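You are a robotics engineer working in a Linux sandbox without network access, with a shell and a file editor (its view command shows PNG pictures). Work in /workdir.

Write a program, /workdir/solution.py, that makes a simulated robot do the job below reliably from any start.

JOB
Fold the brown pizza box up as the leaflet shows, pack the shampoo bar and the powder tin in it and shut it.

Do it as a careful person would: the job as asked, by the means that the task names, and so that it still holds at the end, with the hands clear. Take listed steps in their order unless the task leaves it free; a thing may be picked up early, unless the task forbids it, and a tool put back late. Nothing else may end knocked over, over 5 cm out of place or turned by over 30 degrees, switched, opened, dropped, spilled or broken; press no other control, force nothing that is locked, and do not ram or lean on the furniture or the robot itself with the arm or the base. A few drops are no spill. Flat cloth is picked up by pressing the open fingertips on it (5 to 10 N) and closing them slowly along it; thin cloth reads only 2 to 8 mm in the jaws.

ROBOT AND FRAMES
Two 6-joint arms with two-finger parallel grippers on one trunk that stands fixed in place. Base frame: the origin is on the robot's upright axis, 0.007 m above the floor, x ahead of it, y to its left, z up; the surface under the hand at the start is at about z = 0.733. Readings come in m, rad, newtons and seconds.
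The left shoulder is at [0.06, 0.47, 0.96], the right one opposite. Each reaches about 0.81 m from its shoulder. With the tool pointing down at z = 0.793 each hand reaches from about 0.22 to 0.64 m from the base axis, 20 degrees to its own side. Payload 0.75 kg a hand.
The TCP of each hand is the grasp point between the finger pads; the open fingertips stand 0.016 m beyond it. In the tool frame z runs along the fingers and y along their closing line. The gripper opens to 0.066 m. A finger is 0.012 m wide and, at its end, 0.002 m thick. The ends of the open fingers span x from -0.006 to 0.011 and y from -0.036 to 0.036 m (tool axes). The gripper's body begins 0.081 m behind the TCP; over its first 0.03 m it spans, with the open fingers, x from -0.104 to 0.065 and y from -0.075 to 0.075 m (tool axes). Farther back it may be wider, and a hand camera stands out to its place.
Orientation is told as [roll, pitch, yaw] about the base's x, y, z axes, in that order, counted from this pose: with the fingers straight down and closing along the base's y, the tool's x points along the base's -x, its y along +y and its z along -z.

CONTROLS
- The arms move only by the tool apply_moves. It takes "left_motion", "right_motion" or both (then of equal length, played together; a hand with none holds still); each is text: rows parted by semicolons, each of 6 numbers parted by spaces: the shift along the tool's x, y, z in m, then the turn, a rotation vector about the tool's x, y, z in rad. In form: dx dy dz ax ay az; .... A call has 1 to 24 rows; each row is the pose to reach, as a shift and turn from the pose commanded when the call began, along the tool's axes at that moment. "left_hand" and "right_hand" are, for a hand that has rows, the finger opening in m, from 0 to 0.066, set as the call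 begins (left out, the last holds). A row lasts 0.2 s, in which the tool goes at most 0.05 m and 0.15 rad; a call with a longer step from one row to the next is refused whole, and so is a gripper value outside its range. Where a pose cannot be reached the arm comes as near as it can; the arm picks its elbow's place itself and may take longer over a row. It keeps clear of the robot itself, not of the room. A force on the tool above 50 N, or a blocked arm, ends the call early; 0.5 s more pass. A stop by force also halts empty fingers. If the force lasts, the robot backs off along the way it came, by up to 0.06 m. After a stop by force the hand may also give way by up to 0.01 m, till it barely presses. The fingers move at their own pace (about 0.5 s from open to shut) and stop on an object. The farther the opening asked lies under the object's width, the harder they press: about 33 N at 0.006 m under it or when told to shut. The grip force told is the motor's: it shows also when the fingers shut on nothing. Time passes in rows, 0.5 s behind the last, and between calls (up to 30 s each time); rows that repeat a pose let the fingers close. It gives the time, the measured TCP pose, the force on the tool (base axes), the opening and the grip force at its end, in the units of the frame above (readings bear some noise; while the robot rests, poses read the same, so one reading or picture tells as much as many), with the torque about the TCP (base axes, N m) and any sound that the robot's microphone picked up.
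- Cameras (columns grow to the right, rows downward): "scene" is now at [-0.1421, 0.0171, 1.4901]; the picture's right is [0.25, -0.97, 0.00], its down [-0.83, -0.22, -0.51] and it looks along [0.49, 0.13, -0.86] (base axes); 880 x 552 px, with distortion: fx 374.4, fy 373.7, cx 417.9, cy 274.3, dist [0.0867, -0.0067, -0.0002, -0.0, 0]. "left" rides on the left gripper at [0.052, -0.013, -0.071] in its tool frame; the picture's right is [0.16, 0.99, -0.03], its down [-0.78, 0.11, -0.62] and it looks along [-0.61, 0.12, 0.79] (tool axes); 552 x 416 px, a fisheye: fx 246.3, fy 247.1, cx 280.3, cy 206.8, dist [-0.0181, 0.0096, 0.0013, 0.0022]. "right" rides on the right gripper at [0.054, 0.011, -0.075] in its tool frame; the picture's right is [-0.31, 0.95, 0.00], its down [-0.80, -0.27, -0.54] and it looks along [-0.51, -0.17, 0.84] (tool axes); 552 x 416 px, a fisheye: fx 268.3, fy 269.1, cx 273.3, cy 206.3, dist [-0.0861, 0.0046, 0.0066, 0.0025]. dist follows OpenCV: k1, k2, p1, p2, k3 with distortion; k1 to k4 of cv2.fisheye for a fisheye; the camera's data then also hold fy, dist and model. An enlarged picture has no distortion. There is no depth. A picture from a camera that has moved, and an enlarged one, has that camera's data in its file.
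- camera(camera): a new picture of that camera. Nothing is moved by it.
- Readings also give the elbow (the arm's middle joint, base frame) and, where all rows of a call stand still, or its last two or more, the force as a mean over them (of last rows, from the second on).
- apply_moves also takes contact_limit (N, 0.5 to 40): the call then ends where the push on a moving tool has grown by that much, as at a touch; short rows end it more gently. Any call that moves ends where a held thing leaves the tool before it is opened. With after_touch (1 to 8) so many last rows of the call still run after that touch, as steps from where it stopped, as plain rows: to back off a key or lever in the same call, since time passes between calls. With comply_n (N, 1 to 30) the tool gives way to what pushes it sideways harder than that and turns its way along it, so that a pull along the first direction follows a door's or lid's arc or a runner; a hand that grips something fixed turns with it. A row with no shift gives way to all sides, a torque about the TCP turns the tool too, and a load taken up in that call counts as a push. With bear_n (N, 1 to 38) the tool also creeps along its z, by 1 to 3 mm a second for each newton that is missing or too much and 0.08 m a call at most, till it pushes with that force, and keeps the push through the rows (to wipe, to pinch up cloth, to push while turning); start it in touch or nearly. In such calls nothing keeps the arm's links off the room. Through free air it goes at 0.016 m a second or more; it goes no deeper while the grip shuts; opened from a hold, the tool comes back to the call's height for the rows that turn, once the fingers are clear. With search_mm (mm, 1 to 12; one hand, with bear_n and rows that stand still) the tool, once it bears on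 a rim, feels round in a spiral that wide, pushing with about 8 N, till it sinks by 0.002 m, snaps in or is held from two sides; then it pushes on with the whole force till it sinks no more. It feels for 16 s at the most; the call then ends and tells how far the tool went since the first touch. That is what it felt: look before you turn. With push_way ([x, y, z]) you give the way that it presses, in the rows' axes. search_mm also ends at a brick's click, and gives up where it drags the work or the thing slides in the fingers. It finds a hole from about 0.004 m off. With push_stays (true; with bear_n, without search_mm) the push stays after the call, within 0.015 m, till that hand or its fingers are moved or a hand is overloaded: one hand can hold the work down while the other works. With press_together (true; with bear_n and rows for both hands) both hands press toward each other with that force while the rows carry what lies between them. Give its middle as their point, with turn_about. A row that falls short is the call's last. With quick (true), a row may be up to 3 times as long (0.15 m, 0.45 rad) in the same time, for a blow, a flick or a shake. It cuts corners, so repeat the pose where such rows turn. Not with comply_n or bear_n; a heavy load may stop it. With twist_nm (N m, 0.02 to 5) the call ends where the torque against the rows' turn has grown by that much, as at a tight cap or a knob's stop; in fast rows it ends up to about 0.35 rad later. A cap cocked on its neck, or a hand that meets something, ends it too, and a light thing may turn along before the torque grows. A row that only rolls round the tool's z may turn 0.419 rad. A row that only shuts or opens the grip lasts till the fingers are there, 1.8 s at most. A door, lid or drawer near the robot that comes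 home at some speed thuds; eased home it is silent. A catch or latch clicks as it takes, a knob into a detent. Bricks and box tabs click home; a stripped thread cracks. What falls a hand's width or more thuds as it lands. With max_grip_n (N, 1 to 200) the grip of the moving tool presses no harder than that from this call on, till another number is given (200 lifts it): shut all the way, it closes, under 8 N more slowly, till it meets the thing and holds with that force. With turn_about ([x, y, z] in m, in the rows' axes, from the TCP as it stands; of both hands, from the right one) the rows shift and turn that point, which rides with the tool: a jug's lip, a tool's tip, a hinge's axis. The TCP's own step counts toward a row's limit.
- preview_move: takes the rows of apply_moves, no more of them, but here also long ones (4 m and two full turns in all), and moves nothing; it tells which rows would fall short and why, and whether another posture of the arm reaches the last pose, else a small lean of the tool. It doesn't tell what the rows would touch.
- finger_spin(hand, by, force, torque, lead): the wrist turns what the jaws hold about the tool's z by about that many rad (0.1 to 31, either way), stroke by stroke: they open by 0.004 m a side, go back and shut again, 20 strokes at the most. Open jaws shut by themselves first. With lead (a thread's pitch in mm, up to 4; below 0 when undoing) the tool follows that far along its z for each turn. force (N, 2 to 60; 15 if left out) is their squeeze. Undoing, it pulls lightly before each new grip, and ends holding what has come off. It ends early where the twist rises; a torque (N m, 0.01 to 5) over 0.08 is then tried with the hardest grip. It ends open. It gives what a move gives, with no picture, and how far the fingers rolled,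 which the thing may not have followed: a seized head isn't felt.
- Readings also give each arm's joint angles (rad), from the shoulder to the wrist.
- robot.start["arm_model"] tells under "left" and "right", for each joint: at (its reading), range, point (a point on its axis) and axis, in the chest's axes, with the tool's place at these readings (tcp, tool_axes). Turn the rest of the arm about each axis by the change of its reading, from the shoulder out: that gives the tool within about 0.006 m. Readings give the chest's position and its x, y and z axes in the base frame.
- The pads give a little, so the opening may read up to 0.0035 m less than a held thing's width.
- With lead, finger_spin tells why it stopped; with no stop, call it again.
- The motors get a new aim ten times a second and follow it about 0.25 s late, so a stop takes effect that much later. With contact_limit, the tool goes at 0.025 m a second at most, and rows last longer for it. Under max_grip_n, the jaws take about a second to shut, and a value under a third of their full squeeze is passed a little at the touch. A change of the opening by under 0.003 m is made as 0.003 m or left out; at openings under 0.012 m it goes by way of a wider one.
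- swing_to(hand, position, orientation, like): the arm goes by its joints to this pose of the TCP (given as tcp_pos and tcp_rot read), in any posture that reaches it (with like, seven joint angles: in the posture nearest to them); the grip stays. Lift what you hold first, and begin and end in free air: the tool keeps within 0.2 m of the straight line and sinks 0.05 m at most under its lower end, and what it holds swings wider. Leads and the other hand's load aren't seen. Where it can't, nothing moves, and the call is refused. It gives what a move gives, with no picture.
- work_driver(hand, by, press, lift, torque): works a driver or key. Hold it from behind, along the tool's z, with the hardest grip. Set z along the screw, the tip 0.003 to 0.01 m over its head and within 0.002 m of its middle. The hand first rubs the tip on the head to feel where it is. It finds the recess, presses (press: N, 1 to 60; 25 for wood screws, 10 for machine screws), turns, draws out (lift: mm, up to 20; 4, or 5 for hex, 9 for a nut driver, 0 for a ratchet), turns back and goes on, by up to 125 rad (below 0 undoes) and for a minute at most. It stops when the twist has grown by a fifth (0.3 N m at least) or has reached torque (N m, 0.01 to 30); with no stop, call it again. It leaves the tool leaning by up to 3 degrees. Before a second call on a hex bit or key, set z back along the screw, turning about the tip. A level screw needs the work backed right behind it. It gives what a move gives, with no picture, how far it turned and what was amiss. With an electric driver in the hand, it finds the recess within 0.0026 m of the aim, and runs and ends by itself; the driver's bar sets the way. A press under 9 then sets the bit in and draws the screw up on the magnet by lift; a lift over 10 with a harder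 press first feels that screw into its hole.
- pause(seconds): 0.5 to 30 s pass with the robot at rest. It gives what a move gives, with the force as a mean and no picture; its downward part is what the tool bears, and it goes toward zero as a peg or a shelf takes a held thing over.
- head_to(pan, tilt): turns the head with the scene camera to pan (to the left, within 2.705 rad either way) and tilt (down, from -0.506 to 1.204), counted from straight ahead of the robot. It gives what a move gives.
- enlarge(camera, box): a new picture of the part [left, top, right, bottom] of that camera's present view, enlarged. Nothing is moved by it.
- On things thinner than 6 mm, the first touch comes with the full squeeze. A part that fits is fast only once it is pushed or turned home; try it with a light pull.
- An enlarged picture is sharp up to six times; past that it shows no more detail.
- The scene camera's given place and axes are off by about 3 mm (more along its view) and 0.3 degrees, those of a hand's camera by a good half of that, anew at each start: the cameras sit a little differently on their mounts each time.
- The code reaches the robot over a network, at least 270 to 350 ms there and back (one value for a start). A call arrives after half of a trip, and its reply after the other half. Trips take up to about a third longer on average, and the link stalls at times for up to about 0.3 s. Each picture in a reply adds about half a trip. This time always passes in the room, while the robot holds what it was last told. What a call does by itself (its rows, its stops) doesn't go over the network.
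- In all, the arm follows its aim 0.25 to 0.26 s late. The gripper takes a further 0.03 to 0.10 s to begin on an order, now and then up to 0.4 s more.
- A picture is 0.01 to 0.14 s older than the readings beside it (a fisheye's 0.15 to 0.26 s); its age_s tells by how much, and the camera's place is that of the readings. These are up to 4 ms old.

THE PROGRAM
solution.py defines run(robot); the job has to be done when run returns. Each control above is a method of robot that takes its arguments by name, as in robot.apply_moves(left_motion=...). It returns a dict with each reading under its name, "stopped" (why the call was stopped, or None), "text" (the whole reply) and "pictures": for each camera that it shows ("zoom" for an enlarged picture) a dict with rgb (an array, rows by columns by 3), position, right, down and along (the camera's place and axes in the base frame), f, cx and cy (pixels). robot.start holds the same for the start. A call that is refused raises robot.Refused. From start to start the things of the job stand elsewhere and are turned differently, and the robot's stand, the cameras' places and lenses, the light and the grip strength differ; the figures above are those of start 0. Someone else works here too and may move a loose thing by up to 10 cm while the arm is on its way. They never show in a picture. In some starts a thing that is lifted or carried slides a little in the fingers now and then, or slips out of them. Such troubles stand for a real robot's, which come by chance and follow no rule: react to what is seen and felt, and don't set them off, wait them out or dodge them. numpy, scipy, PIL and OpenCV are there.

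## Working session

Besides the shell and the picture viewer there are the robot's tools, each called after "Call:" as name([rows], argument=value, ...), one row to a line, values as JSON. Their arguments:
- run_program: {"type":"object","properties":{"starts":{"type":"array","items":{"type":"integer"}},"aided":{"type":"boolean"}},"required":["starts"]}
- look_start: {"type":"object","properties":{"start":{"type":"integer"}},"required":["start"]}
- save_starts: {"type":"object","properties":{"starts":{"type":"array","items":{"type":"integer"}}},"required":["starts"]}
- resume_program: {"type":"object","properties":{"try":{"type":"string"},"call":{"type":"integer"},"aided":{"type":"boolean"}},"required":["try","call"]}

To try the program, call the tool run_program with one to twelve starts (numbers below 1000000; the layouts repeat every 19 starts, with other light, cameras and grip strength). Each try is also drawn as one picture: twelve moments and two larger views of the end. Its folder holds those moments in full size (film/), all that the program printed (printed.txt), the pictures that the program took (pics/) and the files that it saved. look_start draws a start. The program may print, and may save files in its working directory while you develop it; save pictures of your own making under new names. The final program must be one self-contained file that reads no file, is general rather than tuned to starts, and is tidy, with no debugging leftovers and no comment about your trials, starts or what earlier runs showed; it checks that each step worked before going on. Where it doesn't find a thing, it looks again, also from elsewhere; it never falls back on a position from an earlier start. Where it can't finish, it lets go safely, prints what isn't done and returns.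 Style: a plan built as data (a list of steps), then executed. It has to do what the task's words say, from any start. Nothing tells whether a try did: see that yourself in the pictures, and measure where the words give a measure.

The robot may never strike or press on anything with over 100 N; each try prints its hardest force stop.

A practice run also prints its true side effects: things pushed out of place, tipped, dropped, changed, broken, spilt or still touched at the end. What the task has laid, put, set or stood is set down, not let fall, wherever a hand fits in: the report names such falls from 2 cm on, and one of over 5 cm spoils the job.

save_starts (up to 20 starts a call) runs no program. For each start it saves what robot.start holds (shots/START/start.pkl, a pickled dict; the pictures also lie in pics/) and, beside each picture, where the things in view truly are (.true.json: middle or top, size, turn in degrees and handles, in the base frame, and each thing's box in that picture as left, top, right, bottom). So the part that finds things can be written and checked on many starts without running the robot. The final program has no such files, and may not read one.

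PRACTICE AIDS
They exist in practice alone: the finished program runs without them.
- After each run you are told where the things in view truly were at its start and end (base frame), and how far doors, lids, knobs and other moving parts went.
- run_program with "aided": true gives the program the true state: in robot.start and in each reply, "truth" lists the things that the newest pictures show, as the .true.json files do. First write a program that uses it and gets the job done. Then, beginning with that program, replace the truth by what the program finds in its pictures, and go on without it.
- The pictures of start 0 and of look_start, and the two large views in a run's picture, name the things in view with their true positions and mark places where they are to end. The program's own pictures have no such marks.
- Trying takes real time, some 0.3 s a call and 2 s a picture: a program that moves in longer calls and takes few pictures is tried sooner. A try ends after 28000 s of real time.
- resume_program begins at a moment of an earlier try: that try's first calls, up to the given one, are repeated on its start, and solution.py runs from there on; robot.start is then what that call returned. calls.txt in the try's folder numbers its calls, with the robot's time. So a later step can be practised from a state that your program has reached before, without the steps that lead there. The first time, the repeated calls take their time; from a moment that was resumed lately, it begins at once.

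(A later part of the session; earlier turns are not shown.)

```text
truly, parts that move: brown pizza box right side turns from 90 (shut) to 0 (open) degrees: -0 at the start, -0 to 144.2 on the way, 89.7 at the end; brown pizza box right front ear turns from 90 (shut) to 0 (open) degrees: -0 at the start, -20.4 to 149.1 on the way, 89.6 at the end; brown pizza box front wall turns from 90 (shut) to 0 (open) degrees: -0 at the start, -1.3 to 90.9 on the way, 89.4 at the end; brown pizza box wall top turns from 90 (shut) to 0 (open) degrees: -0 at the start, -0 to 97.9 on the way, 83 at the end; brown pizza box right back ear turns from 90 (shut) to 0 (open) degrees: 0 at the start, -20.4 to 153.5 on the way, 79.9 at the end; brown pizza box inner wall turns from 90 (shut) to 0 (open) degrees: 0 at the start, 0 to 108.5 on the way, 96 at the end; brown pizza box back wall turns from 90 (shut) to 0 (open) degrees: -0 at the start, -1.6 to 0.2 on the way, -0 at the end; brown pizza box left side turns from 90 (shut) to 0 (open) degrees: -0 at the start, -0 to 139.5 on the way, 89 at the end
Trying to roll and lock the front wall: the check did not pass.
Trying to roll and lock the front wall: the check did not pass.
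Trying to roll and lock the front wall: the check did not pass.
Trying to roll and lock the front wall: the check did not pass.
Not done: roll and lock the front wall; raise the back wall; fold the near wing; crease the near wing; fold the far wing; crease the far wing; fold the flap; see that the front wall holds; pack the bar; pack the tin; crease the lid; shut the lid.

start 14: the program ran to its end; ended at 1589 s after 758 calls; force stops 0; side effects: none; picture: runs/068_start14/film.png
truly, at the start (base frame, m): brown pizza box middle [0.416, -0.165, 0.749], turned 177.0 degrees; shampoo bar middle [0.34, 0.171, 0.762], turned -86.0 degrees; brown pizza box inside top [0.416, -0.167, 0.751], turned 177.0 degrees; powder tin middle [0.467, 0.171, 0.762], turned -63.0 degrees; brown pizza box right side middle [0.311, -0.159, 0.749], turned to -0.0 degrees (shut 90.0, open 0.0); brown pizza box back wall middle [0.41, -0.265, 0.749], turned to -0.0 degrees (shut 90.0, open 0.0); brown pizza box right back ear middle [0.305, -0.259, 0.749], turned to 0.0 degrees (shut 90.0, open 0.0); brown pizza box front wall middle [0.422, -0.064, 0.749], turned to -0.0 degrees (shut 90.0, open 0.0); goods tray middle [0.406, 0.175, 0.754], turned -96.0 degrees; brown pizza box right front ear middle [0.316, -0.057, 0.749], turned to -0.0 degrees (shut 90.0, open 0.0); brown pizza box left side middle [0.522, -0.171, 0.749], turned to -0.0 degrees (shut 90.0, open 0.0); brown pizza box wall top middle [0.423, -0.037, 0.749], turned to -0.0 degrees (shut 90.0, open 0.0); brown pizza box inner wall middle [0.425, -0.01, 0.749], turned to 0.0 degrees (shut 90.0, open 0.0); brown pizza box left back ear middle [0.516, -0.271, 0.749], turned to 0.0 degrees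 (shut 90.0, open 0.0); brown pizza box left front ear middle [0.527, -0.069, 0.749], turned to -0.0 degrees (shut 90.0, open 0.0); brown pizza box lid middle [0.405, -0.361, 0.749], turned to 0.0 degrees (shut 90.0, open 0.0)
truly, at the end (base frame, m): brown pizza box middle [0.396, -0.158, 0.749], turned -160.0 degrees; shampoo bar middle [0.34, 0.171, 0.762], turned -86.0 degrees; brown pizza box inside top [0.396, -0.159, 0.751], turned -160.0 degrees; powder tin middle [0.467, 0.171, 0.762], turned -63.0 degrees; brown pizza box right lid wing middle [0.385, -0.354, 0.817], turned to 87.4 degrees (shut 90.0, open 0.0); brown pizza box lid flap middle [0.483, -0.394, 0.848], turned to 59.7 degrees (shut 90.0, open 0.0); brown pizza box lid middle [0.46, -0.331, 0.8], turned to -1.6 degrees (shut 90.0, open 0.0); brown pizza box right back ear middle [0.371, -0.248, 0.773], turned to 83.4 degrees (shut 90.0, open 0.0); brown pizza box left lid wing middle [0.53, -0.301, 0.817], turned to 92.6 degrees (shut 90.0, open 0.0); laundry tub middle [0.556, 0.41, 0.792], turned -86.0 degrees; checked towel middle [0.58, 0.435, 0.78], its own corners [[0.49, 0.414, 0.753], [0.564, 0.35, 0.753], [0.68, 0.524, 0.852], [0.532, 0.37, 0.788]], 20% lying open; brown pizza box back wall middle [0.43, -0.25, 0.76], turned to 25.9 degrees (shut 90.0, open 0.0); brown pizza box right side middle [0.319, -0.186, 0.773], turned to 89.7 degrees (shut 90.0, open 0.0); brown pizza box left back ear middle [0.474, -0.21, 0.773], turned to 83.3 degrees (shut 90.0, open 0.0); goods tray middle [0.406, 0.175, 0.754], turned -96.0 degrees
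truly, parts that move: brown pizza box right side turns from 90 (shut) to 0 (open) degrees: -0 at the start, -0 to 145.6 on the way, 89.7 at the end; brown pizza box back wall turns from 90 (shut) to 0 (open) degrees: -0 at the start, -1.3 to 89.5 on the way, 25.9 at the end; brown pizza box right back ear turns from 90 (shut) to 0 (open) degrees: 0 at the start, -24.8 to 154.2 on the way, 83.4 at the end; brown pizza box front wall turns from 90 (shut) to 0 (open) degrees: -0 at the start, -1.9 to 90.9 on the way, 89.4 at the end; brown pizza box right front ear turns from 90 (shut) to 0 (open) degrees: -0 at the start, -24.9 to 149.1 on the way, 89.6 at the end; brown pizza box left side turns from 90 (shut) to 0 (open) degrees: -0 at the start, -0 to 140.5 on the way, 89.6 at the end; brown pizza box wall top turns from 90 (shut) to 0 (open) degrees: -0 at the start, -0.1 to 98.2 on the way, 88.7 at the end; brown pizza box inner wall turns from 90 (shut) to 0 (open) degrees: 0 at the start, 0 to 108.3 on the way, 90.5 at the end
Trying to see that the front wall holds: the check did not pass.
Trying to roll and lock the front wall: the check did not pass.
Trying to roll and lock the front wall: the check did not pass.
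Trying to roll and lock the front wall: the check did not pass.
Trying to roll and lock the front wall: the check did not pass.
Not done: roll and lock the front wall; raise the back wall; fold the near wing; crease the near wing; fold the far wing; crease the far wing; fold the flap; see that the front wall holds; pack the bar; pack the tin; crease the lid; shut the lid.

start 15: the program ran to its end; ended at 548 s after 293 calls; force stops 1, the hardest at 50 N; side effects: trial box is still touched; trial box right dust is still touched; picture: runs/068_start15/film.png
truly, at the start (base frame, m): brown pizza box middle [0.413, -0.088, 0.733], turned -178.0 degrees; shampoo bar middle [0.458, 0.24, 0.745], turned 7.0 degrees; brown pizza box inside top [0.413, -0.09, 0.734], turned -178.0 degrees; powder tin middle [0.378, 0.234, 0.746], turned 151.0 degrees; brown pizza box right side middle [0.308, -0.091, 0.733], turned to -0.0 degrees (shut 90.0, open 0.0); brown pizza box right back ear middle [0.311, -0.192, 0.733], turned to 0.0 degrees (shut 90.0, open 0.0); brown pizza box back wall middle [0.417, -0.189, 0.733], turned to -0.0 degrees (shut 90.0, open 0.0); brown pizza box right front ear middle [0.304, 0.011, 0.733], turned to -0.0 degrees (shut 90.0, open 0.0); goods tray middle [0.425, 0.244, 0.737], turned 74.0 degrees; brown pizza box right lid wing middle [0.325, -0.29, 0.733], turned to 0.0 degrees (shut 90.0, open 0.0); brown pizza box front wall middle [0.41, 0.013, 0.733], turned to -0.0 degrees (shut 90.0, open 0.0); brown pizza box lid middle [0.42, -0.284, 0.733], turned to 0.0 degrees (shut 90.0, open 0.0); brown pizza box wall top middle [0.409, 0.04, 0.733], turned to -0.0 degrees (shut 90.0, open 0.0); brown pizza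 box left side middle [0.519, -0.084, 0.733], turned to -0.0 degrees (shut 90.0, open 0.0); brown pizza box inner wall middle [0.408, 0.067, 0.733], turned to 0.0 degrees (shut 90.0, open 0.0); brown pizza box left back ear middle [0.522, -0.184, 0.733], turned to 0.0 degrees (shut 90.0, open 0.0)
truly, at the end (base frame, m): brown pizza box middle [0.303, -0.56, 1.06], turned 90.0 degrees; shampoo bar middle [0.458, 0.24, 0.745], turned 7.0 degrees; brown pizza box inside top [0.302, -0.559, 1.061], turned 90.0 degrees; powder tin middle [0.378, 0.234, 0.746], turned 151.0 degrees; brown pizza box right side middle [0.303, -0.503, 0.991], turned to 77.8 degrees (shut 90.0, open 0.0); brown pizza box right front ear middle [0.406, -0.503, 0.991], turned to -0.4 degrees (shut 90.0, open 0.0); brown pizza box right back ear middle [0.203, -0.503, 0.991], turned to -0.4 degrees (shut 90.0, open 0.0); brown pizza box front wall middle [0.404, -0.561, 1.06], turned to 0.2 degrees (shut 90.0, open 0.0); brown pizza box back wall middle [0.203, -0.563, 1.059], turned to -9.0 degrees (shut 90.0, open 0.0); brown pizza box left side middle [0.303, -0.575, 1.149], turned to 76.3 degrees (shut 90.0, open 0.0); brown pizza box wall top middle [0.431, -0.561, 1.06], turned to -0.0 degrees (shut 90.0, open 0.0); brown pizza box inner wall middle [0.458, -0.561, 1.06], turned to -0.0 degrees (shut 90.0, open 0.0); brown pizza box left front ear middle [0.406, -0.576, 1.149], turned to -1.1 degrees (shut 90.0, open 0.0); brown pizza box left back ear middle [0.203, -0.575, 1.149], turned to -1.1 degrees (shut 90.0, open 0.0); brown pizza box lid middle [0.11, -0.584, 1.049], turned to -6.4 degrees (shut 90.0, open 0.0); brown pizza box right lid wing middle [0.107, -0.545, 0.962],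 turned to -0.9 degrees (shut 90.0, open 0.0)
truly, parts that move: brown pizza box right side turns from 90 (shut) to 0 (open) degrees: -0 at the start, -0 to 140.7 on the way, 77.8 at the end; brown pizza box right back ear turns from 90 (shut) to 0 (open) degrees: 0 at the start, -13.8 to 0.2 on the way, -0.4 at the end; brown pizza box back wall turns from 90 (shut) to 0 (open) degrees: -0 at the start, -9.9 to 0.6 on the way, -9 at the end; brown pizza box right front ear turns from 90 (shut) to 0 (open) degrees: -0 at the start, -13.8 to 0.1 on the way, -0.4 at the end; brown pizza box right lid wing turns from 90 (shut) to 0 (open) degrees: 0 at the start, -0.9 to 0.8 on the way, -0.9 at the end; brown pizza box front wall turns from 90 (shut) to 0 (open) degrees: -0 at the start, -0 to 0.3 on the way, 0.2 at the end; brown pizza box lid turns from 90 (shut) to 0 (open) degrees: 0 at the start, -6.8 to 0.1 on the way, -6.4 at the end; brown pizza box wall top turns from 90 (shut) to 0 (open) degrees: -0 at the start, -0 to -0 on the way, -0 at the end
Trying to crease the far side: the check did not pass.
Trying to crease the near side: stopped in row 2 (right hand): the force on the tool passed its limit at 50 N (the readings are from after the stop); the commanded pose is now the measured one.
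Trying to crease the near side: the box is not to be made out.
Trying to crease the near side: the box is not to be made out.
Trying to crease the near side: the box is not to be made out.
Not done: crease the near side; fold the far front ear in; fold the far back ear in; fold the near front ear in; fold the near back ear in; raise the front wall; roll and lock the front wall; raise the back wall; fold the near wing; crease the near wing; fold the far wing; crease the far wing; fold the flap; see that the front wall holds; pack the bar; pack the tin; crease the lid; shut the lid.
```

```bash
cd /workdir && wc src/*.py && cat src/90_plan.py && cat lg.sh sm.sh
```

```text
  123   480  3729 src/10_geometry.py
  275  1573 13893 src/20_robot.py
  121   638  5484 src/30_box.py
  203  1234 10260 src/40_vision.py
   86   535  4314 src/45_goods_vision.py
  202  1000  9250 src/50_job.py
  652  3461 28871 src/60_fold.py
  145   848  6934 src/70_pack.py
  123   580  5343 src/90_plan.py
 1930 10349 88078 total
# ------------------------------------------------------------------------------------- the plan
# A step is tried until its check passes. If it never does, work goes back to the step named in
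# `setback`, and from there on whatever no longer passes its check is done again.

Step = namedtuple('Step', 'name action arguments check prepare tries setback',
                  defaults=[None, 4, None])
MOST_SETBACKS = 4


def blank_found(job):
    return job.box is not None


def calibrated(job):
    return job.calibrated


def folded_to(crease, least, span=(0, 115), others=()):
    """A check that a crease, looked for within a span of angles, rests at no less than one."""
    return lambda job: job.look({**dict(others), crease: span}).angles[crease] >= least


def side_upright(side):
    return folded_to(f'{side} side', 72, (45, 110), {f'{side} {end} ear': (-24, 4) for end in ENDS})


def standing_at(stand):
    return lambda job: slide_box(job, stand)


PLAN = [
    Step('find the flat box', find_blank, (), blank_found),
    Step('calibrate on it', calibrate, (), calibrated),
    Step('raise the far side', raise_side, ('far',), folded_to('far side', 52), tow_blank),
    Step('crease the far side', crease_side, ('far',), side_upright('far'),
         standing_at(SIDE_STAND)),
    Step('raise the near side', raise_side, ('near',), folded_to('near side', 52),
         standing_at(SIDE_STAND)),
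    Step('crease the near side', crease_side, ('near',), side_upright('near'),
         standing_at(SIDE_STAND)),
    *(Step(f'fold the {side} {end} ear in', fold_ear, (side, end, tilt),
           folded_to(f'{side} {end} ear', 72), standing_at(EAR_STAND))
      for side, end, tilt in (('far', 'front', 6), ('far', 'back', 0),
                              ('near', 'front', -18), ('near', 'back', 0))),
    Step('raise the front wall', raise_front, (), folded_to('front wall', 28, (0, 100)),
         standing_at(EAR_STAND)),
    Step('roll and lock the front wall', lock_front, (), front_locked, roll_front),
    Step('raise the back wall', raise_back_wall, (), folded_to('back wall', 22, (0, 70))),
    Step('fold the near wing', fold_lid_panel, ('near wing', (-104, -228), -10, (90, 90)),
         folded_to('near wing', 45), standing_at(WING_STAND)),
    Step('crease the near wing', crease_wing, ('near',), folded_to('near wing', 85.5),
         standing_at(WING_STAND)),
    Step('fold the far wing', fold_lid_panel, ('far wing', (104, -228), 17, (65, 65)),
         folded_to('far wing', 45), standing_at(PACKING_STAND)),
    Step('crease the far wing', crease_wing, ('far',), folded_to('far wing', 84.5),
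         standing_at(PACKING_STAND)),
    Step('fold the flap', fold_lid_panel, ('flap', (0, -286), 0, (None, 20)),
         folded_to('flap', 45), standing_at(PACKING_STAND)),
    Step('see that the front wall holds', clear_view, (), front_locked,
         standing_at(PACKING_STAND), tries=1, setback='roll and lock the front wall'),
    *(Step(f'pack the {name}', pack, (name,), packed(name), tries=6) for name in GOODS),
    Step('crease the lid', crease_lid, (), folded_to('lid', 23, (0, 70)),
         standing_at(PACKING_STAND), tries=1, setback='crease the near wing'),
    Step('shut the lid', press_lid, (), stays_shut, tuck_flap, tries=3),
]


def let_go(job):
    """Opens both hands and draws them back from whatever they touch, as far as they will go."""
    def ease_off(arm):
        spread = (WIDE_OPEN - arm.opening) / 2 * abs(arm.aim[2, 1])
        arm.move(shifted(arm.aim, (3 + spread) * Z), push=NO_PUSH, rows=3)

    def open_wide(arm):
        arm.move(grip=WIDE_OPEN, rows=3)

    def draw_back(arm):
        arm.travel(shifted(arm.aim @ pose(-50 * Z), 25 * Z))

    def rise(arm):
        arm.travel(job.lifted(arm.aim, 200))

    for arm in (job.right, job.left):
        low = job.box is not None and arm.aim[2, 3] < job.level(250)
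        for stage in [ease_off, open_wide, draw_back, rise] * int(low) + [Arm.unwind, Arm.settle]:
            with contextlib.suppress(Trouble):
                stage(arm)


def perform(job, step, begun):
    """Does a step until its check passes. One that was begun before may be done already."""
    for _ in range(step.tries):
        before = job.box
        try:
            if begun and step.check(job):
                return True
            if step.prepare:
                step.prepare(job)
            step.action(job, *step.arguments)
            if step.check(job):
                return True
            print(f'Trying to {step.name}: the check did not pass.')
        except Trouble as trouble:
            print(f'Trying to {step.name}: {trouble}.')
            let_go(job)
            job.box, begun = before and job.box.folded(before.angles), True
    return False


def run(robot):
    job, names = Job(robot), [step.name for step in PLAN]
    index = furthest = setbacks = 0
    while index < len(PLAN):
        step, furthest = PLAN[index], max(index, furthest)
        if perform(job, step, begun=index < furthest):
            index += 1
        elif step.setback and setbacks < MOST_SETBACKS:
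            index, setbacks = names.index(step.setback), setbacks + 1
        else:
            let_go(job)
            print('Not done:', '; '.join(names[index:]) + '.')
            return
    print('The box is folded, packed and shut.')
# lg.sh run from-pattern [n] : log lines without free-air moves
sed -n "/^S.*$2/,\$p" runs/$1/log.txt | grep -v "/hop:4\|/park:\|/travel:" | head -${3:-40} | sed 's/ like /~/; s/ cpu[0-9.]*$//; s/^\(m[0-9]*\) [a-z_]*:/\1 :/' | sed "s, r\[[^]]*\],,g" | cut -c1-${4:-135}
# sm.sh NNN : last state line of each start of a run
for d in runs/$1_*; do echo "$(basename $d) $(grep '^S' $d/log.txt | tail -1 | cut -c1-170)"; done
```

```bash
cd /workdir && cat src/60_fold.py
```

```text
# ------------------------------------------------------------------------------ room to work in
# A stand is where on the bench the box is best worked on: its x, y and heading, how much of a
# departure from each matters alike, and how far the work reaches along the box's own x and y.

Stand = namedtuple('Stand', 'best tolerance reach')
FLAT_STAND = Stand((390, -160, 0), (30, 70, 20), (140, 185))
SIDE_STAND = Stand((394, -185, 3), (10, 45, 9), (138, 195))
EAR_STAND = Stand((362, -185, 3), (12, 30, 6), (122, 197))
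ROLLING_STAND = Stand((372, -175, 3), (10, 25, 7), (135, 110))
WING_STAND = Stand((378, -45, 4), (7, 45, 3), (124, 104))
PACKING_STAND = Stand((368, -45, 3), (10, 38, 6), (160, 104))
NOTCH, NOTCH_MOUTH, BLANK_MIDDLE = np.array([(97, -134, 0), (116, -144, 0), (0, -60, 0)])


def clutter(job):
    """Points (x, y) on the outlines of all else that is on the bench, and of the bench itself."""
    middle, reach = np.array([440, -180, job.level(0)]), np.array([201, 480])
    view = job.close_up_around(middle, reach)
    return outlines(job.box, view, middle, reach, 0, 3)[:, :2]


def misfit(job, stand, place):
    """How far a pose is from a stand, and how deep it takes box and hands into the clutter."""
    far, front = stand.reach
    room = half_planes(np.array([(-105, front), (far - 35, front), (far, front - 60),
                                 (far, -340), (80, -340), (-105, -70)]))
    depths = (room[2] - (job.clutter - place[:2, 3]) @ place[:2, :2] @ room[:2]).min(axis=1)
    steps = (np.r_[place[:2, 3], heading(place[:, 0])] - stand.best) / stand.tolerance
    return (depths.max(initial=0) / 5) ** 2 + steps @ steps


def stand_place(job, stand):
    """The pose nearest to a stand at which the box and the hands keep clear of the clutter."""
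    steps = np.mgrid[-1.5:2.1:0.5, -5:1.1:0.25, -2.5:2.6:0.5].reshape(3, -1).T
    return min((pose((x, y, job.level(0)), turn(angle * Z))
                for x, y, angle in stand.best + stand.tolerance * steps),
               key=lambda place: misfit(job, stand, place))


def pin(job, arm, point, axes, force, opening=WIDE_OPEN):
    """Holds the box down by setting both fingertips on one of its points."""
    place = job.box.at(point, axes)
    if arm.push.any() and np.linalg.norm(difference(arm.aim, place)[:3]) < 6:
        arm.move(rows=3)
        return
    unpin(job, arm)
    arm.hop(shifted(place, 25 * Z), job.level(OVER_WALLS), opening)
    place = job.look().at(point, axes)
    arm.move(shifted(place, 25 * Z), shifted(place, 8 * Z), place, stride=8)
    arm.move(push=-force * Z, rows=4)
    if point[2] == CARD:
        arm.gauge()
        arm.move()


def unpin(job, arm):
    if arm.push.any():
        arm.move(push=NO_PUSH, rows=3)
        arm.move(shifted(arm.aim, 6 * Z), job.lifted(arm.aim), stride=15, rows=2)


def clear_view(job):
    for arm in job.arms:
        unpin(job, arm)
        if arm.aim[2, 3] < job.level(230):
            arm.travel(job.lifted(arm.aim, 230))
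        arm.park()


def choose_goal(job, stand):
    clear_view(job)
    job.look()
    job.clutter = clutter(job)
    job.stand, job.goal = stand, stand_place(job, stand)


def strain(job, place):
    """Above zero if a blank's far side is too far off or too crowded to be pried up."""
    from_hand = np.abs((job.clutter - place[:2, 3]) @ place[:2, :2] - (105, 0))
    crowding = np.sort(np.r_[np.full(10, -np.inf), ((50, 60) - from_hand).min(axis=1)])[-10]
    return max(job.right.stretch(place @ pose((100, 0, 60), upright(0, 0, 90))) - 565, crowding)


def towed(place, shift, steps=6):
    """Where a blank ends that is drawn along by its notch: it swings round as it trails."""
    for _ in range(steps):
        notch, middle = carry(place, [NOTCH, BLANK_MIDDLE])
        swing = np.cross(notch - middle, shift / steps) / (np.sum((notch - middle) ** 2) + 135 ** 2)
        place = shifted(swung(notch, np.degrees(swing)) @ place, shift / steps)
    return place


def tow_blank(job):
    """Hooks the fingers between the far wing and ear and draws the far side within reach."""
    arm = job.right

    def cost(shift):
        place = towed(job.box.place, shift)
        overreach = arm.stretch(pose(carry(place, NOTCH), leaning(azimuth, 8))) - 570
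        return misfit(job, FLAT_STAND, place) + max(0, strain(job, place) / 4 + 5, overreach) ** 2

    for slack in (0, 4, 8, 12):
        choose_goal(job, FLAT_STAND)
        if strain(job, job.box.place) < slack:
            return
        azimuth = heading(arm.shoulder - carry(job.box.place, NOTCH))
        axes = arm.roomiest([leaning(azimuth, lean) for lean in (8, 16, 24, 32)],
                            carry(job.box.place, [NOTCH_MOUTH]))
        arm.hop(pose(carry(job.box.place, NOTCH_MOUTH + 25 * Z), axes), job.level(OVER_WALLS), 0)
        mouth, notch = (pose(point, axes) for point in carry(job.look().place, [NOTCH_MOUTH, NOTCH]))
        shift = min((job.box.way(turn(angle * Z) @ X) * length
                     for angle in range(150, 271, 10) for length in range(20, 161, 14)), key=cost)
        arm.move(shifted(mouth, 25 * Z), shifted(mouth, 6 * Z), mouth, stride=8)
        arm.move(notch, push=2 * unit(notch[:3, 3] - mouth[:3, 3]) - 2.5 * Z, rows=5)
        arm.move(push=2.5 * (unit(shift) - Z), rows=2)
        arm.move(pose(notch[:3, 3] + shift, leaning(azimuth, 8)), stride=8)
        job.box = job.box.moved(towed(job.box.place, shift))
        unpin(job, arm)


def take_wall(job, grasp, flare=(0, 0, 0)):
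    """The right hand grips a wall from above, whose top may lean out by twice the flare."""
    arm, wide = job.right, shifted(grasp, flare)
    arm.hop(job.lifted(job.box.place @ wide, 68), job.box.outline()[:, 2].max() + 30, 50)
    place = job.look().place
    arm.move(job.lifted(place @ wide, 68), place @ wide, stride=15)
    arm.grip_card(place @ grasp, rows=5)


def leave_wall(job):
    job.right.move(grip=44, push=NO_PUSH, rows=3)
    job.right.move(job.lifted(job.right.aim))


def at_goal(job, slack=1):
    miss = difference(job.goal, job.look().place)
    return np.linalg.norm(miss[:2]) < 9 * slack and abs(miss[5]) < 3.5 * slack


def take_side(job, side, tilt=0, spin=90):
    """The right hand grips a raised side; returns its pose in the box's axes."""
    grasp = pose((SIDES[side] * HALF_WIDTH, -35 - tilt, 13), upright(0, tilt, spin))
    take_wall(job, grasp, 7 * SIDES[side] * X)
    return grasp


def bring_to_goal(job, grasp):
    job.right.move(job.goal @ grasp, stride=10, swivel=2)
    job.box = job.box.moved(job.goal)


def slide_box(job, stand):
    """Slides the box to a stand by a raised side, unless it stands well enough already."""
    if job.stand == stand and at_goal(job, slack=1.7):
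        return
    choose_goal(job, stand)
    for _ in range(4):
        if at_goal(job) or misfit(job, stand, job.box.place) < 1.3:
            return
        distant = job.box.place[0, 3] > 425 and job.box.angles['near side'] > 60
        bring_to_goal(job, take_side(job, 'near' if distant else 'far'))
        leave_wall(job)
    raise Trouble('the box does not stay where it is put')


# ------------------------------------------------------------------------------ sides and ears

FIRST_PRY_FORCE = {'far side': 29, 'near side': 23}


def astride(box, panel, out, height, lean, opening):
    """The pose of jaws across the crease of a side, from the place of their inner fingertip.

    That tip is `out` beyond the crease and the hand leans outward by `lean`. Where it would come
    into line with the forearm, it also leans along the crease.
    """
    point, axis = CREASES[panel]
    outward, tilt = np.cross(Z, axis), turn(-lean * axis)
    bearing = heading(HALF_WIDTH * X - carry(inverse(box.place), SHOULDERS['right']))
    skew = np.clip(0.66 * (27 - bearing), 0, 22) * (panel == 'far side')
    inner = outward * (point @ outward + out) + (height + 5.5 * sin(skew)) * Z
    return box.at(inner + tilt @ outward * opening / 2, tilt @ upright(0, skew, 90))


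def as_felt(box, arm):
    """The box, shifted by as much as the hand that pins it has come to rest beside its aim."""
    return box.moved(shifted(box.place, arm.miss * (1, 1, 0)))


def pry(job, panel, lean):
    """Bends a lying side a little further up; tells whether the jaws have shut on its faces.

    One fingertip pins the card just inside the crease while the other bites the free edge and
    rocks upward. The crease keeps some of the bend.
    """
    arm, box, angle = job.right, job.box, job.box.angles[panel]
    force, bite, narrowest = ((FIRST_PRY_FORCE[panel], 13, 43) if angle < 4 else
                              (18, 12, 38) if angle < 16 else
                              (12, 10, 30) if angle < 30 else (10, 16, 0))
    span = 5 + WALL * cos(min(angle, 70))
    wide = span + 9
    arm.move(*(astride(box, panel, -7, height, lean, wide)
               for height in (12 + WALL * sin(angle), 12)), grip=wide, stride=15, rows=2)
    arm.move(astride(box, panel, -7, CARD, lean, wide), stride=3)
    arm.move(push=-min(force, 15) * Z, rows=3)
    arm.gauge()
    if narrowest:
        arm.move(astride(box, panel, -6, CARD, lean, span), grip=narrowest, squeeze=6, rows=6)
        box, span = as_felt(box, arm), arm.opening
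        arm.move(astride(box, panel, -6, CARD, lean, span), push=-force * Z, rows=2)
    arm.move(astride(box, panel, -6, CARD, lean, span if narrowest else span / 2),
             grip=narrowest, squeeze=bite, rows=3 if narrowest else 6)
    if arm.opening > 12:
        span, leans = arm.opening, np.linspace(lean, -40, 24)
        arm.move(*(astride(box, panel, -6, CARD, lean, span) for lean in leans))
        lean = leans[-1] + 9
        arm.move(astride(box, panel, -6, CARD, lean, arm.opening), push=-8 * Z, rows=3)
    if 0.6 < arm.opening < 12:
        return True
    span = arm.opening + 4
    arm.move(astride(box, panel, -6, CARD, lean, span), grip=span, push=NO_PUSH, rows=2)
    arm.move(shifted(arm.aim, 8 * Z), rows=2)
    arm.move(astride(box, panel, -6, 55, 0, wide), grip=wide, rows=6)
    return False


def raise_side(job, side):
    """Pries a side off the table until it can be gripped, and bends it past upright."""
    arm, panel = job.right, f'{side} side'
    arm.hop(astride(job.look(), panel, -6, 60, 0, 60), job.level(OVER_WALLS), WIDE_OPEN)
    for lean in 3 * (2, 2.5, 1.5):
        flat = job.look({panel: (0, 110)}).angles[panel] < 4
        if pry(job, panel, lean if flat else 0):
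            break
    else:
        raise Trouble('it does not come off the table')
    arm.move(astride(job.box, panel, -4, 4, 0, CARD), push=-5 * Z, rows=3)
    job.expect({panel: 90})
    box = job.look({panel: (0, 120)})
    arm.grip_card(astride(box, panel, -1.5, 4, 0, CARD), rows=4)
    arm.move(astride(box, panel, -3, 4, -41, CARD), swivel=3)
    arm.move(astride(box, panel, -1.5, 5, 5, CARD), push=NO_PUSH, swivel=4.5)
    arm.move(astride(box, panel, -15, 8, 0, 44), grip=44, rows=3)
    arm.move(job.lifted(arm.aim))
    job.expect({panel: 68})


def crease_side(job, side):
    """Bends a side so far over the base that it springs back to upright."""
    arm, panel, inside = job.right, f'{side} side', 38

    def bend(angle, force):
        lean = np.interp(angle, (76, 97, 138), (3, 16, 47))
        out, up, _ = turn((angle - lean) * Z) @ (WALL, -1.5, 0) + turn(-lean * Z) @ (inside, -1.5, 0)
        opening = max(out - 0.087 * up,
                      (inside * sin(angle) + 1.5 * cos(angle) + 1.5) / sin(angle - lean))
        arm.move(astride(box, panel, -inside, CARD, -lean, opening), grip=opening - 2.5,
                 push=-force * Z, rows=3)

    arm.hop(astride(job.box, panel, -33, 70, 0, WIDE_OPEN), job.level(OVER_WALLS), WIDE_OPEN)
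    box = job.look()
    arm.move(*(astride(box, panel, -33, height, 0, WIDE_OPEN) for height in (70, 14)), stride=15)
    arm.move(*(astride(box, panel, -inside, height, -3, WIDE_OPEN) for height in (9, CARD)), rows=3)
    arm.move(push=-16 * Z, rows=3)
    box = as_felt(box, arm)
    for angle in np.linspace(78, 141, 7):
        bend(angle, 18)
    for angle in (126, 110, 94, 78):
        bend(angle, 8)
    arm.move(astride(box, panel, -inside, 8, 0, 60), grip=60, push=NO_PUSH, rows=2)
    arm.move(astride(box, panel, -28, OVER_WALLS, 0, 60))
    job.expect({panel: 80})


def hold_blank(job, across):
    """The left hand holds the blank down by its front edge, to one side of the middle."""
    point = np.array([28 if across > 0 else -40, 166, CARD])
    azimuths = heading(job.box.way(Y)) + np.array([0, -8, 8, -16, 16])
    axes = job.left.roomiest([leaning(azimuth, 38) for azimuth in azimuths],
                             carry(job.box.place, [point - 30 * Z, point + 25 * Z]))
    pin(job, job.left, point, job.box.place[:3, :3].T @ axes, 16, 56)


def fold_ear(job, side, end, tilt):
    """Grips an ear from above and turns it so far in that it springs back to a right angle.

    The hand is tilted along the ear by as much as keeps it clear of the other hand.
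    """
    arm, panel, across, along = job.right, f'{side} {end} ear', SIDES[side], ENDS[end]

    def grasp(angle, height=28):
        outward = np.array([-across * sin(angle), along * cos(angle), 0])
        return job.box.at((across * HALF_WIDTH, along * EAR_CREASE, height) + 42 * outward,
                          turn(heading(-across * outward) * Z) @ upright(tilt, 0, 0))

    start = job.box.angles[panel]
    arm.travel(with_axes(job.box.at((0, -30, OVER_WALLS)), arm.aim))
    hold_blank(job, -across)
    arm.travel(with_axes(arm.aim, grasp(start)))
    arm.hop(grasp(start, 64), job.level(64), 44)
    job.look()
    top = job.overbend(panel, 155)
    arm.move(grasp(start, 64), grasp(start), stride=15)
    arm.grip_card(squeeze=12, rows=6)
    arm.move(*map(grasp, np.linspace(start, top, 24)), swivel=7.5)
    arm.move(*map(grasp, np.linspace(top, 92, 11)), swivel=7.5)
    arm.move(grip=30, rows=3)
    arm.move(grasp(100, 64))
    job.expect({panel: 85})


# ------------------------------------------------------------------------ front and back walls

TABS = 2
CLEAR_OF_FRONT = (-22, -90)
FRONT_RANGES = {'front wall': (15, 92), 'roll': (0, 90)}


def on_inner_wall(wall, roll, reach):
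    """A point on the outside of the inner wall, near its near end and `reach` from its crease."""
    frame = Box(np.eye(4)).folded({'front wall': wall, 'roll': roll}).frames()['inner wall']
    return carry(frame, (-50, ROLL_CREASE + reach, -CARD / 2))


def raise_front(job):
    """The right hand tips the blank by its near side; the left gets under the front wall.

    As the wall comes up, the box is slid toward the left hand into the room that this frees.
    """
    left, right, opening = job.left, job.right, 34
    goal = stand_place(job, ROLLING_STAND)
    axes = left.roomiest([leaning(azimuth, 42, 90) for azimuth in (90, 82, 75, 100, 110)],
                         np.linspace(carry(job.box.place, (-50, 180, 10)),
                                     carry(goal, (-50, 50, 80)), 8))

    def scoop(point, place=None):
        place = job.box.place if place is None else place
        return pose(carry(place, point) - axes[:, 1] * opening / 2, axes)

    unpin(job, left)
    take_side(job, 'near', *CLEAR_OF_FRONT)
    left.hop(scoop((-50, 200, 40)), job.level(OVER_WALLS), opening)
    start = job.look().place
    held = right.aim
    right.move(shifted(held, 14 * Z), rows=3)
    left.move(scoop((-50, 194, 40)), scoop((-50, 192, 8)))
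    left.move(scoop((-50, 188, 1.5)), rows=3)
    left.move(scoop((-50, 164, 1.5)), stride=5)
    job.link.play(Stroke(left, [scoop(on_inner_wall(15, 8, 32))]), Stroke(right, [held], -4 * Z),
                  stride=6)
    left.move(*(scoop(on_inner_wall(*stage)) for stage in ((28, 10, 30), (45, 10, 26))), stride=8)
    places = [start @ nudge(difference(start, goal) * share) for share in (0.4, 0.75, 1, 1)]
    job.link.play(Stroke(left, [scoop(on_inner_wall(wall, 10, 26), place)
                                for wall, place in zip((58, 70, 82, 90), places)]),
                  Stroke(right, [place @ inverse(start) @ held for place in places]),
                  stride=7, swivel=1.7)
    job.box = job.box.moved(goal).folded({'front wall': 45})
    left.move(scoop((-50, 105, 95)), scoop((-50, 135, 120)), stride=12)
    leave_wall(job)


def turn_over(job):
    """The left hand turns the inner wall over the ears and holds it down there.

    The right hand holds each side upright in turn, so that its ear slips in under the fold.
    """
    left, wall, roll = job.left, job.box.angles['front wall'], job.box.angles['roll']

    def finger(wall, roll, reach=33, short=0):
        overhang = (46 - reach) * max(0, cos(wall + 2 * roll))
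        return job.box.at(on_inner_wall(wall, roll, reach) + (-5, overhang + short, 0),
                          leaning(np.interp(wall, (55, 90), (92, 130)), 35))

    def press(depth):
        left.move(finger(90, 45, 28), push=-3 * Z, stride=5)
        left.move(shifted(left.aim, -depth * Z), push=-4 * Z, rows=4)

    start, end = (wall, roll, 33 - roll / 2), (90, max(roll, 12), 33 - roll / 2)
    left.hop(job.lifted(finger(*start, 25), 115), job.level(130), 0)
    left.move(finger(*start, 25), stride=15)
    left.move(*(finger(*stage, 3) for stage in np.linspace(start, end, 10)), stride=10)
    left.move(finger(90, max(roll, 28), 34), push=job.box.way((0, -2, -1)), stride=5)
    press(4)
    job.expect({'front wall': 90, 'roll': 40, 'far front ear': 104, 'near front ear': 90,
                'near side': 84, 'far side': 82})
    leave_wall(job)
    take_side(job, 'far', *CLEAR_OF_FRONT)
    job.right.move(push=-4 * Z, rows=2)
    left.move(finger(90, 38, 28), push=NO_PUSH, rows=4)
    press(10)


def catch_fold(job):
    """The left hand takes the turned-over wall astride and holds it upright."""
    left, wall, roll = job.left, job.box.angles['front wall'], job.box.angles['roll']

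    def saddle(wall, offset):
        return job.box.at(on_inner_wall(wall, roll, 0) + offset, leaning(102, 42, 90))

    left.hop(saddle(wall, (-5, 30, 45)), job.level(130), 44)
    left.move(*(saddle(angle, (-5, -5, -2)) for angle in np.linspace(wall, 88, 6)), stride=10)
    left.move(saddle(92, (-5, -9, -12)), grip=34, push=-8 * Z, rows=5)


def roll_front(job):
    """Gets the left hand to hold the front wall upright with its inner wall over the ears."""
    job.stand, job.goal = ROLLING_STAND, stand_place(job, ROLLING_STAND)
    bring_to_goal(job, take_side(job, 'near', *CLEAR_OF_FRONT))
    job.right.move(push=-4 * Z, rows=2)
    job.expect({'near side': 90})
    rolled = job.look(FRONT_RANGES).angles['roll'] > 42
    (catch_fold if rolled else turn_over)(job)
    job.expect({'front wall': 88, 'roll': 54, 'far front ear': 90, 'near front ear': 90,
                'near side': 88, 'far side': 88})
    leave_wall(job)


def lock_front(job):
    """The right hand squeezes the rolled wall together; the left presses its tabs home.

    The jaws shut on a slant, which lifts the tabs over the floor instead of wedging them on it.
    """
    left, right = job.left, job.right

    def clamp(y, height, lean=0):
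        return job.box.at((45, y, height), upright(14, lean, 0))

    def on_top(y, height):
        return job.box.at((-52, y, height), leaning(138, 40))

    right.hop(clamp(10, OVER_WALLS, -10), job.level(OVER_WALLS), 54)
    job.look()
    right.move(clamp(71, 80, 12))
    right.move(clamp(71, 42, 12), stride=7)
    right.move(clamp(62, 33, 8), grip=33, rows=4)
    right.move(clamp(63, 26), rows=3)
    left.move(shifted(left.aim, 30 * Z), on_top(58, 72), push=NO_PUSH, stride=10)
    left.move(on_top(58, 47), stride=6)
    for slant, first, meanwhile, last in ((6, 18, 10, 26), (8, 25, 20, 31), (10, 30, 4, 34)):
        left.move(push=-first * Z, rows=3)
        right.move(clamp(66, 11, -slant), grip=27, push=-2 * Z, rows=4)
        right.move(clamp(69, 11, -slant), grip=20, rows=3)
        left.move(push=-meanwhile * Z, rows=2)
        right.move(clamp(73, 13, 2), grip=0, push=NO_PUSH, rows=8)
        if 5 < right.opening < 12:
            right.move(clamp(73, 12), grip=0, squeeze=8, push=-7 * Z, rows=3)
            left.move(push=-last * Z, rows=8)
        if job.link.clicks >= TABS:
            break
    leave_wall(job)
    left.move(push=-28 * Z, rows=12)
    unpin(job, left)
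    clear_view(job)


def front_locked(job):
    """A check that both tabs have clicked and that the front wall stays shut by itself."""
    clicked = job.link.clicks >= TABS
    job.expect({'front wall': 90, 'roll': 90} if clicked else {'front wall': 52})
    angles = job.look(FRONT_RANGES).angles
    if min(angles['front wall'], angles['roll']) < 75:
        job.link.clicks = 0
    return job.link.clicks >= TABS


def raise_back_wall(job):
    """Holding the front wall, tips the box up onto its back wall and down again."""
    arm, grasp = job.right, pose((0, 73, 18), upright(0, 0, 0))
    take_wall(job, grasp)
    tipped = [job.box.place @ swung((0, -HALF_LENGTH, CARD / 2), angle * X) @ grasp
              for angle in np.linspace(0, 93, 24)]
    arm.move(*tipped, push=-4 * Z)
    arm.move(*tipped[::-1], push=NO_PUSH)
    job.expect({'back wall': 33, 'lid': 3})
    leave_wall(job)
    clear_view(job)


# -------------------------------------------------------------------------------------- the lid

def brace(job):
    """The left hand holds the box down by the top of its front wall."""
    if not job.left.push.any():
        pin(job, job.left, (0, 66, 51), upright(0, 50, -90), 18)


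def behind_lid(job, target, opening):
    """Brings the right hand round the raised lid to a pose behind it."""
    arm, box = job.right, job.box
    if carry(inverse(box.place), arm.aim[:3, 3])[1] > -140 or arm.aim[2, 3] > job.level(250):
        arm.travel(job.lifted(arm.aim, 250), box.at((-40, -320, 250), upright(0, -40, 0)))
    edge = carry(inverse(box.place) @ box.frames()['lid'], (0, FLAP_CREASE - 45, 0))[1] - 35
    ends = [shifted(place, box.way(Y) * min(0, edge - carry(inverse(box.place), place[:3, 3])[1]))
            for place in (arm.aim, target)]
    arm.travel(*ends, target, grip=opening)
    arm.settle()


def fold_lid_panel(job, panel, point, slant, lifts):
    """Grips a wing or the flap by its faces and bends it over, with the lid at the given lifts."""
    arm, back = job.right, np.array([sin(slant), -cos(slant), 0])

    def grasp(lift, angle, short=0):
        frame = job.box.folded({'back wall': lift, panel: angle}).frames()[panel]
        return frame @ pose(np.r_[point, 0] + short * back, pointing(-back, Z))

    def sweep(start, end, count):
        arm.move(*(grasp(*stage) for stage in np.linspace(start, end, count)), swivel=7.5)

    brace(job)
    rest, start = job.box.angles['back wall'], job.box.angles[panel]
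    low = max(rest, 38)
    behind_lid(job, with_axes(grasp(rest, start, 55), grasp(low, start)), 50)
    rest = job.look().angles['back wall']
    arm.move(*(with_axes(grasp(rest, start, short), grasp(low, start)) for short in (55, 0)),
             stride=15)
    arm.grip_card(grasp(low, start), squeeze=15, rows=7)
    sweep((low, start), (lifts[0] or low, start), 10)
    sweep((lifts[0] or low, start), (lifts[1], 119), 22)
    sweep((lifts[1], 119), (rest + 3, 61), 14)
    arm.move(grip=34, rows=3)
    arm.move(grasp(rest + 3, 61, 60 if panel == 'flap' else 110))
    job.expect({panel: 59})


def crease_wing(job, side):
    """Takes a half-raised wing from edge to edge and bends it until it stays at a right angle."""
    arm, panel, outward = job.right, f'{side} wing', SIDES[side] * X

    def grasp(lift, angle, short=0):
        frame = job.box.folded({'back wall': lift, panel: angle}).frames()[panel]
        return frame @ pose(96 * outward + (0, -215 - short, 1.5),
                            pointing((0, cos(19), sin(19)), outward))

    def sweep(start, end, count):
        arm.move(*(grasp(*stage) for stage in np.linspace(start, end, count)))

    brace(job)
    rest, start = job.box.angles['back wall'], job.box.angles[panel]
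    behind_lid(job, with_axes(grasp(rest, start, 105), grasp(max(rest, 42), start)), WIDE_OPEN)
    rest = job.look().angles['back wall']
    top = job.overbend(panel, 167)
    arm.move(*(with_axes(grasp(rest, start, short), arm.aim) for short in (105, 0)), stride=15)
    arm.move(grasp(rest + 8, start), grip=50, rows=3)
    arm.move(grip=0, squeeze=12, rows=6)
    if not 34 < arm.opening < 47:
        raise Trouble('the wing is not between the fingers')
    sweep((rest + 8, start), (70, start), 6)
    sweep((70, start), (70, top), 24)
    sweep((70, top), (rest + 8, 95), 20)
    arm.move(grip=WIDE_OPEN, rows=3)
    arm.move(grasp(rest + 4, 95, 110))
    job.expect({panel: 90})


def lid_frames(box, swing, flap=0):
    """The panels' frames with the lid swung by an angle from lying flat: 180 is shut."""
    wall = min(swing, 90)
    return box.folded({'back wall': wall, 'lid': swing - wall, 'flap': flap}).frames()


def crease_lid(job):
    """Pushes the lid over from behind, after which it stands about upright."""
    arm = job.right

    def push(swing, short=0):
        off = CARD / 2 + np.interp(swing, (60, 100, 180), (5, 3, 1)) + short
        point = carry(lid_frames(job.box, swing)['lid'], (0, LID_CREASE - 95, -off))
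        return pose(point, job.box.way(upright(0, -np.interp(swing, (50, 180), (80, 10)), 90)))

    brace(job)
    start = job.box.angles['back wall'] + job.box.angles['lid']
    behind_lid(job, push(start, 14), 60)
    job.look()
    arm.move(*map(push, np.linspace(start - 2, 152, 24)))
    arm.move(*map(push, np.linspace(152, 70, 17)))
    job.expect({'back wall': 48, 'lid': 28})


def at_front(job, y, height):
    return job.box.at((0, y, height), upright(0, 55, -90))


def flap_inside(box):
    return box.angles['back wall'] + box.angles['lid'] > 162 and box.angles['flap'] > 76


def tuck_flap(job):
    """The right hand brings back wall and lid over while the left tucks the flap in."""
    left, right = job.left, job.right

    def straddle(swing, short=0):
        behind = job.box.at((0, -80, 35))[:3, 3]
        line = carry(lid_frames(job.box, swing)['lid'],
                     np.linspace((0, LID_CREASE - 20, -2.5), (0, LID_CREASE - 70, -2.5), 200))
        on_lid = line[np.abs(np.linalg.norm(line - behind, axis=1) - 60).argmin()]
        axes = pointing(np.cross(on_lid - behind, job.box.way(X)), on_lid - behind)
        return pose((behind + on_lid) / 2 - short * job.box.way(Y), axes)

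    def on_flap(swing, flap):
        point = carry(lid_frames(job.box, swing, flap)['flap'], (0, FLAP_CREASE - 20, -3.5))
        return with_axes(pose(point), at_front(job, 0, 0))

    if flap_inside(job.box):
        return
    brace(job)
    right.travel(straddle(125, 80), grip=60)
    right.settle()
    job.look()
    right.move(straddle(125, 50), *map(straddle, np.linspace(125, 155, 8)), stride=8)
    left.move(push=NO_PUSH, rows=3)
    left.move(at_front(job, 80, 58))
    for bend in (118, 126, 134):
        left.move(at_front(job, 120, 65), at_front(job, 120, 125))
        job.expect({'back wall': 88, 'lid': 60})
        angles = job.look({'lid': (30, 75), 'flap': (-20, 80)}).angles
        if angles['back wall'] + angles['lid'] < 138:
            raise Trouble('the lid is caught on a wall')
        bends, swings = np.linspace(angles['flap'] - 35, bend, 12), np.linspace(155, 169, 10)
        left.move(shifted(on_flap(155, bends[0]), 10 * Z))
        left.move(*(on_flap(155, flap) for flap in bends), push=job.box.way((0, -2.5, -1)))
        job.link.play(Stroke(left, [on_flap(swing, bend) for swing in swings]),
                      Stroke(right, list(map(straddle, swings)), job.box.way((0, 3, -2))))
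        left.move(at_front(job, 90, 68), push=NO_PUSH, stride=6)
        right.move(push=-2 * Z)
        left.move(at_front(job, 125, 85))
        job.expect({'back wall': 87, 'lid': 82, 'flap': 92})
        if flap_inside(job.look({'flap': (0, 92)})):
            return
        right.move(*map(straddle, swings[::-1]), push=NO_PUSH)
    raise Trouble('the flap does not go in')


def press_lid(job):
    """Presses the lid home and gives its creases time to take the new shape."""
    left, right = job.left, job.right
    left.hop(at_front(job, 50, 92), job.level(100), WIDE_OPEN)
    left.move(at_front(job, 52, 54), stride=6)
    left.move(push=-8 * Z, rows=4)
    if right.push.any():
        right.move(right.aim @ pose(-60 * Z), push=NO_PUSH)
    job.link.call('pause', seconds=10)
    clear_view(job)
    job.expect({crease: 90 for crease in job.box.angles if crease})


def stays_shut(job):
    job.link.call('pause', seconds=10)
    box = job.look({'lid': (20, 100), 'back wall': (40, 90), 'flap': (-25, 90)})
    return flap_inside(box) and box.angles['back wall'] + box.angles['lid'] > 176
```

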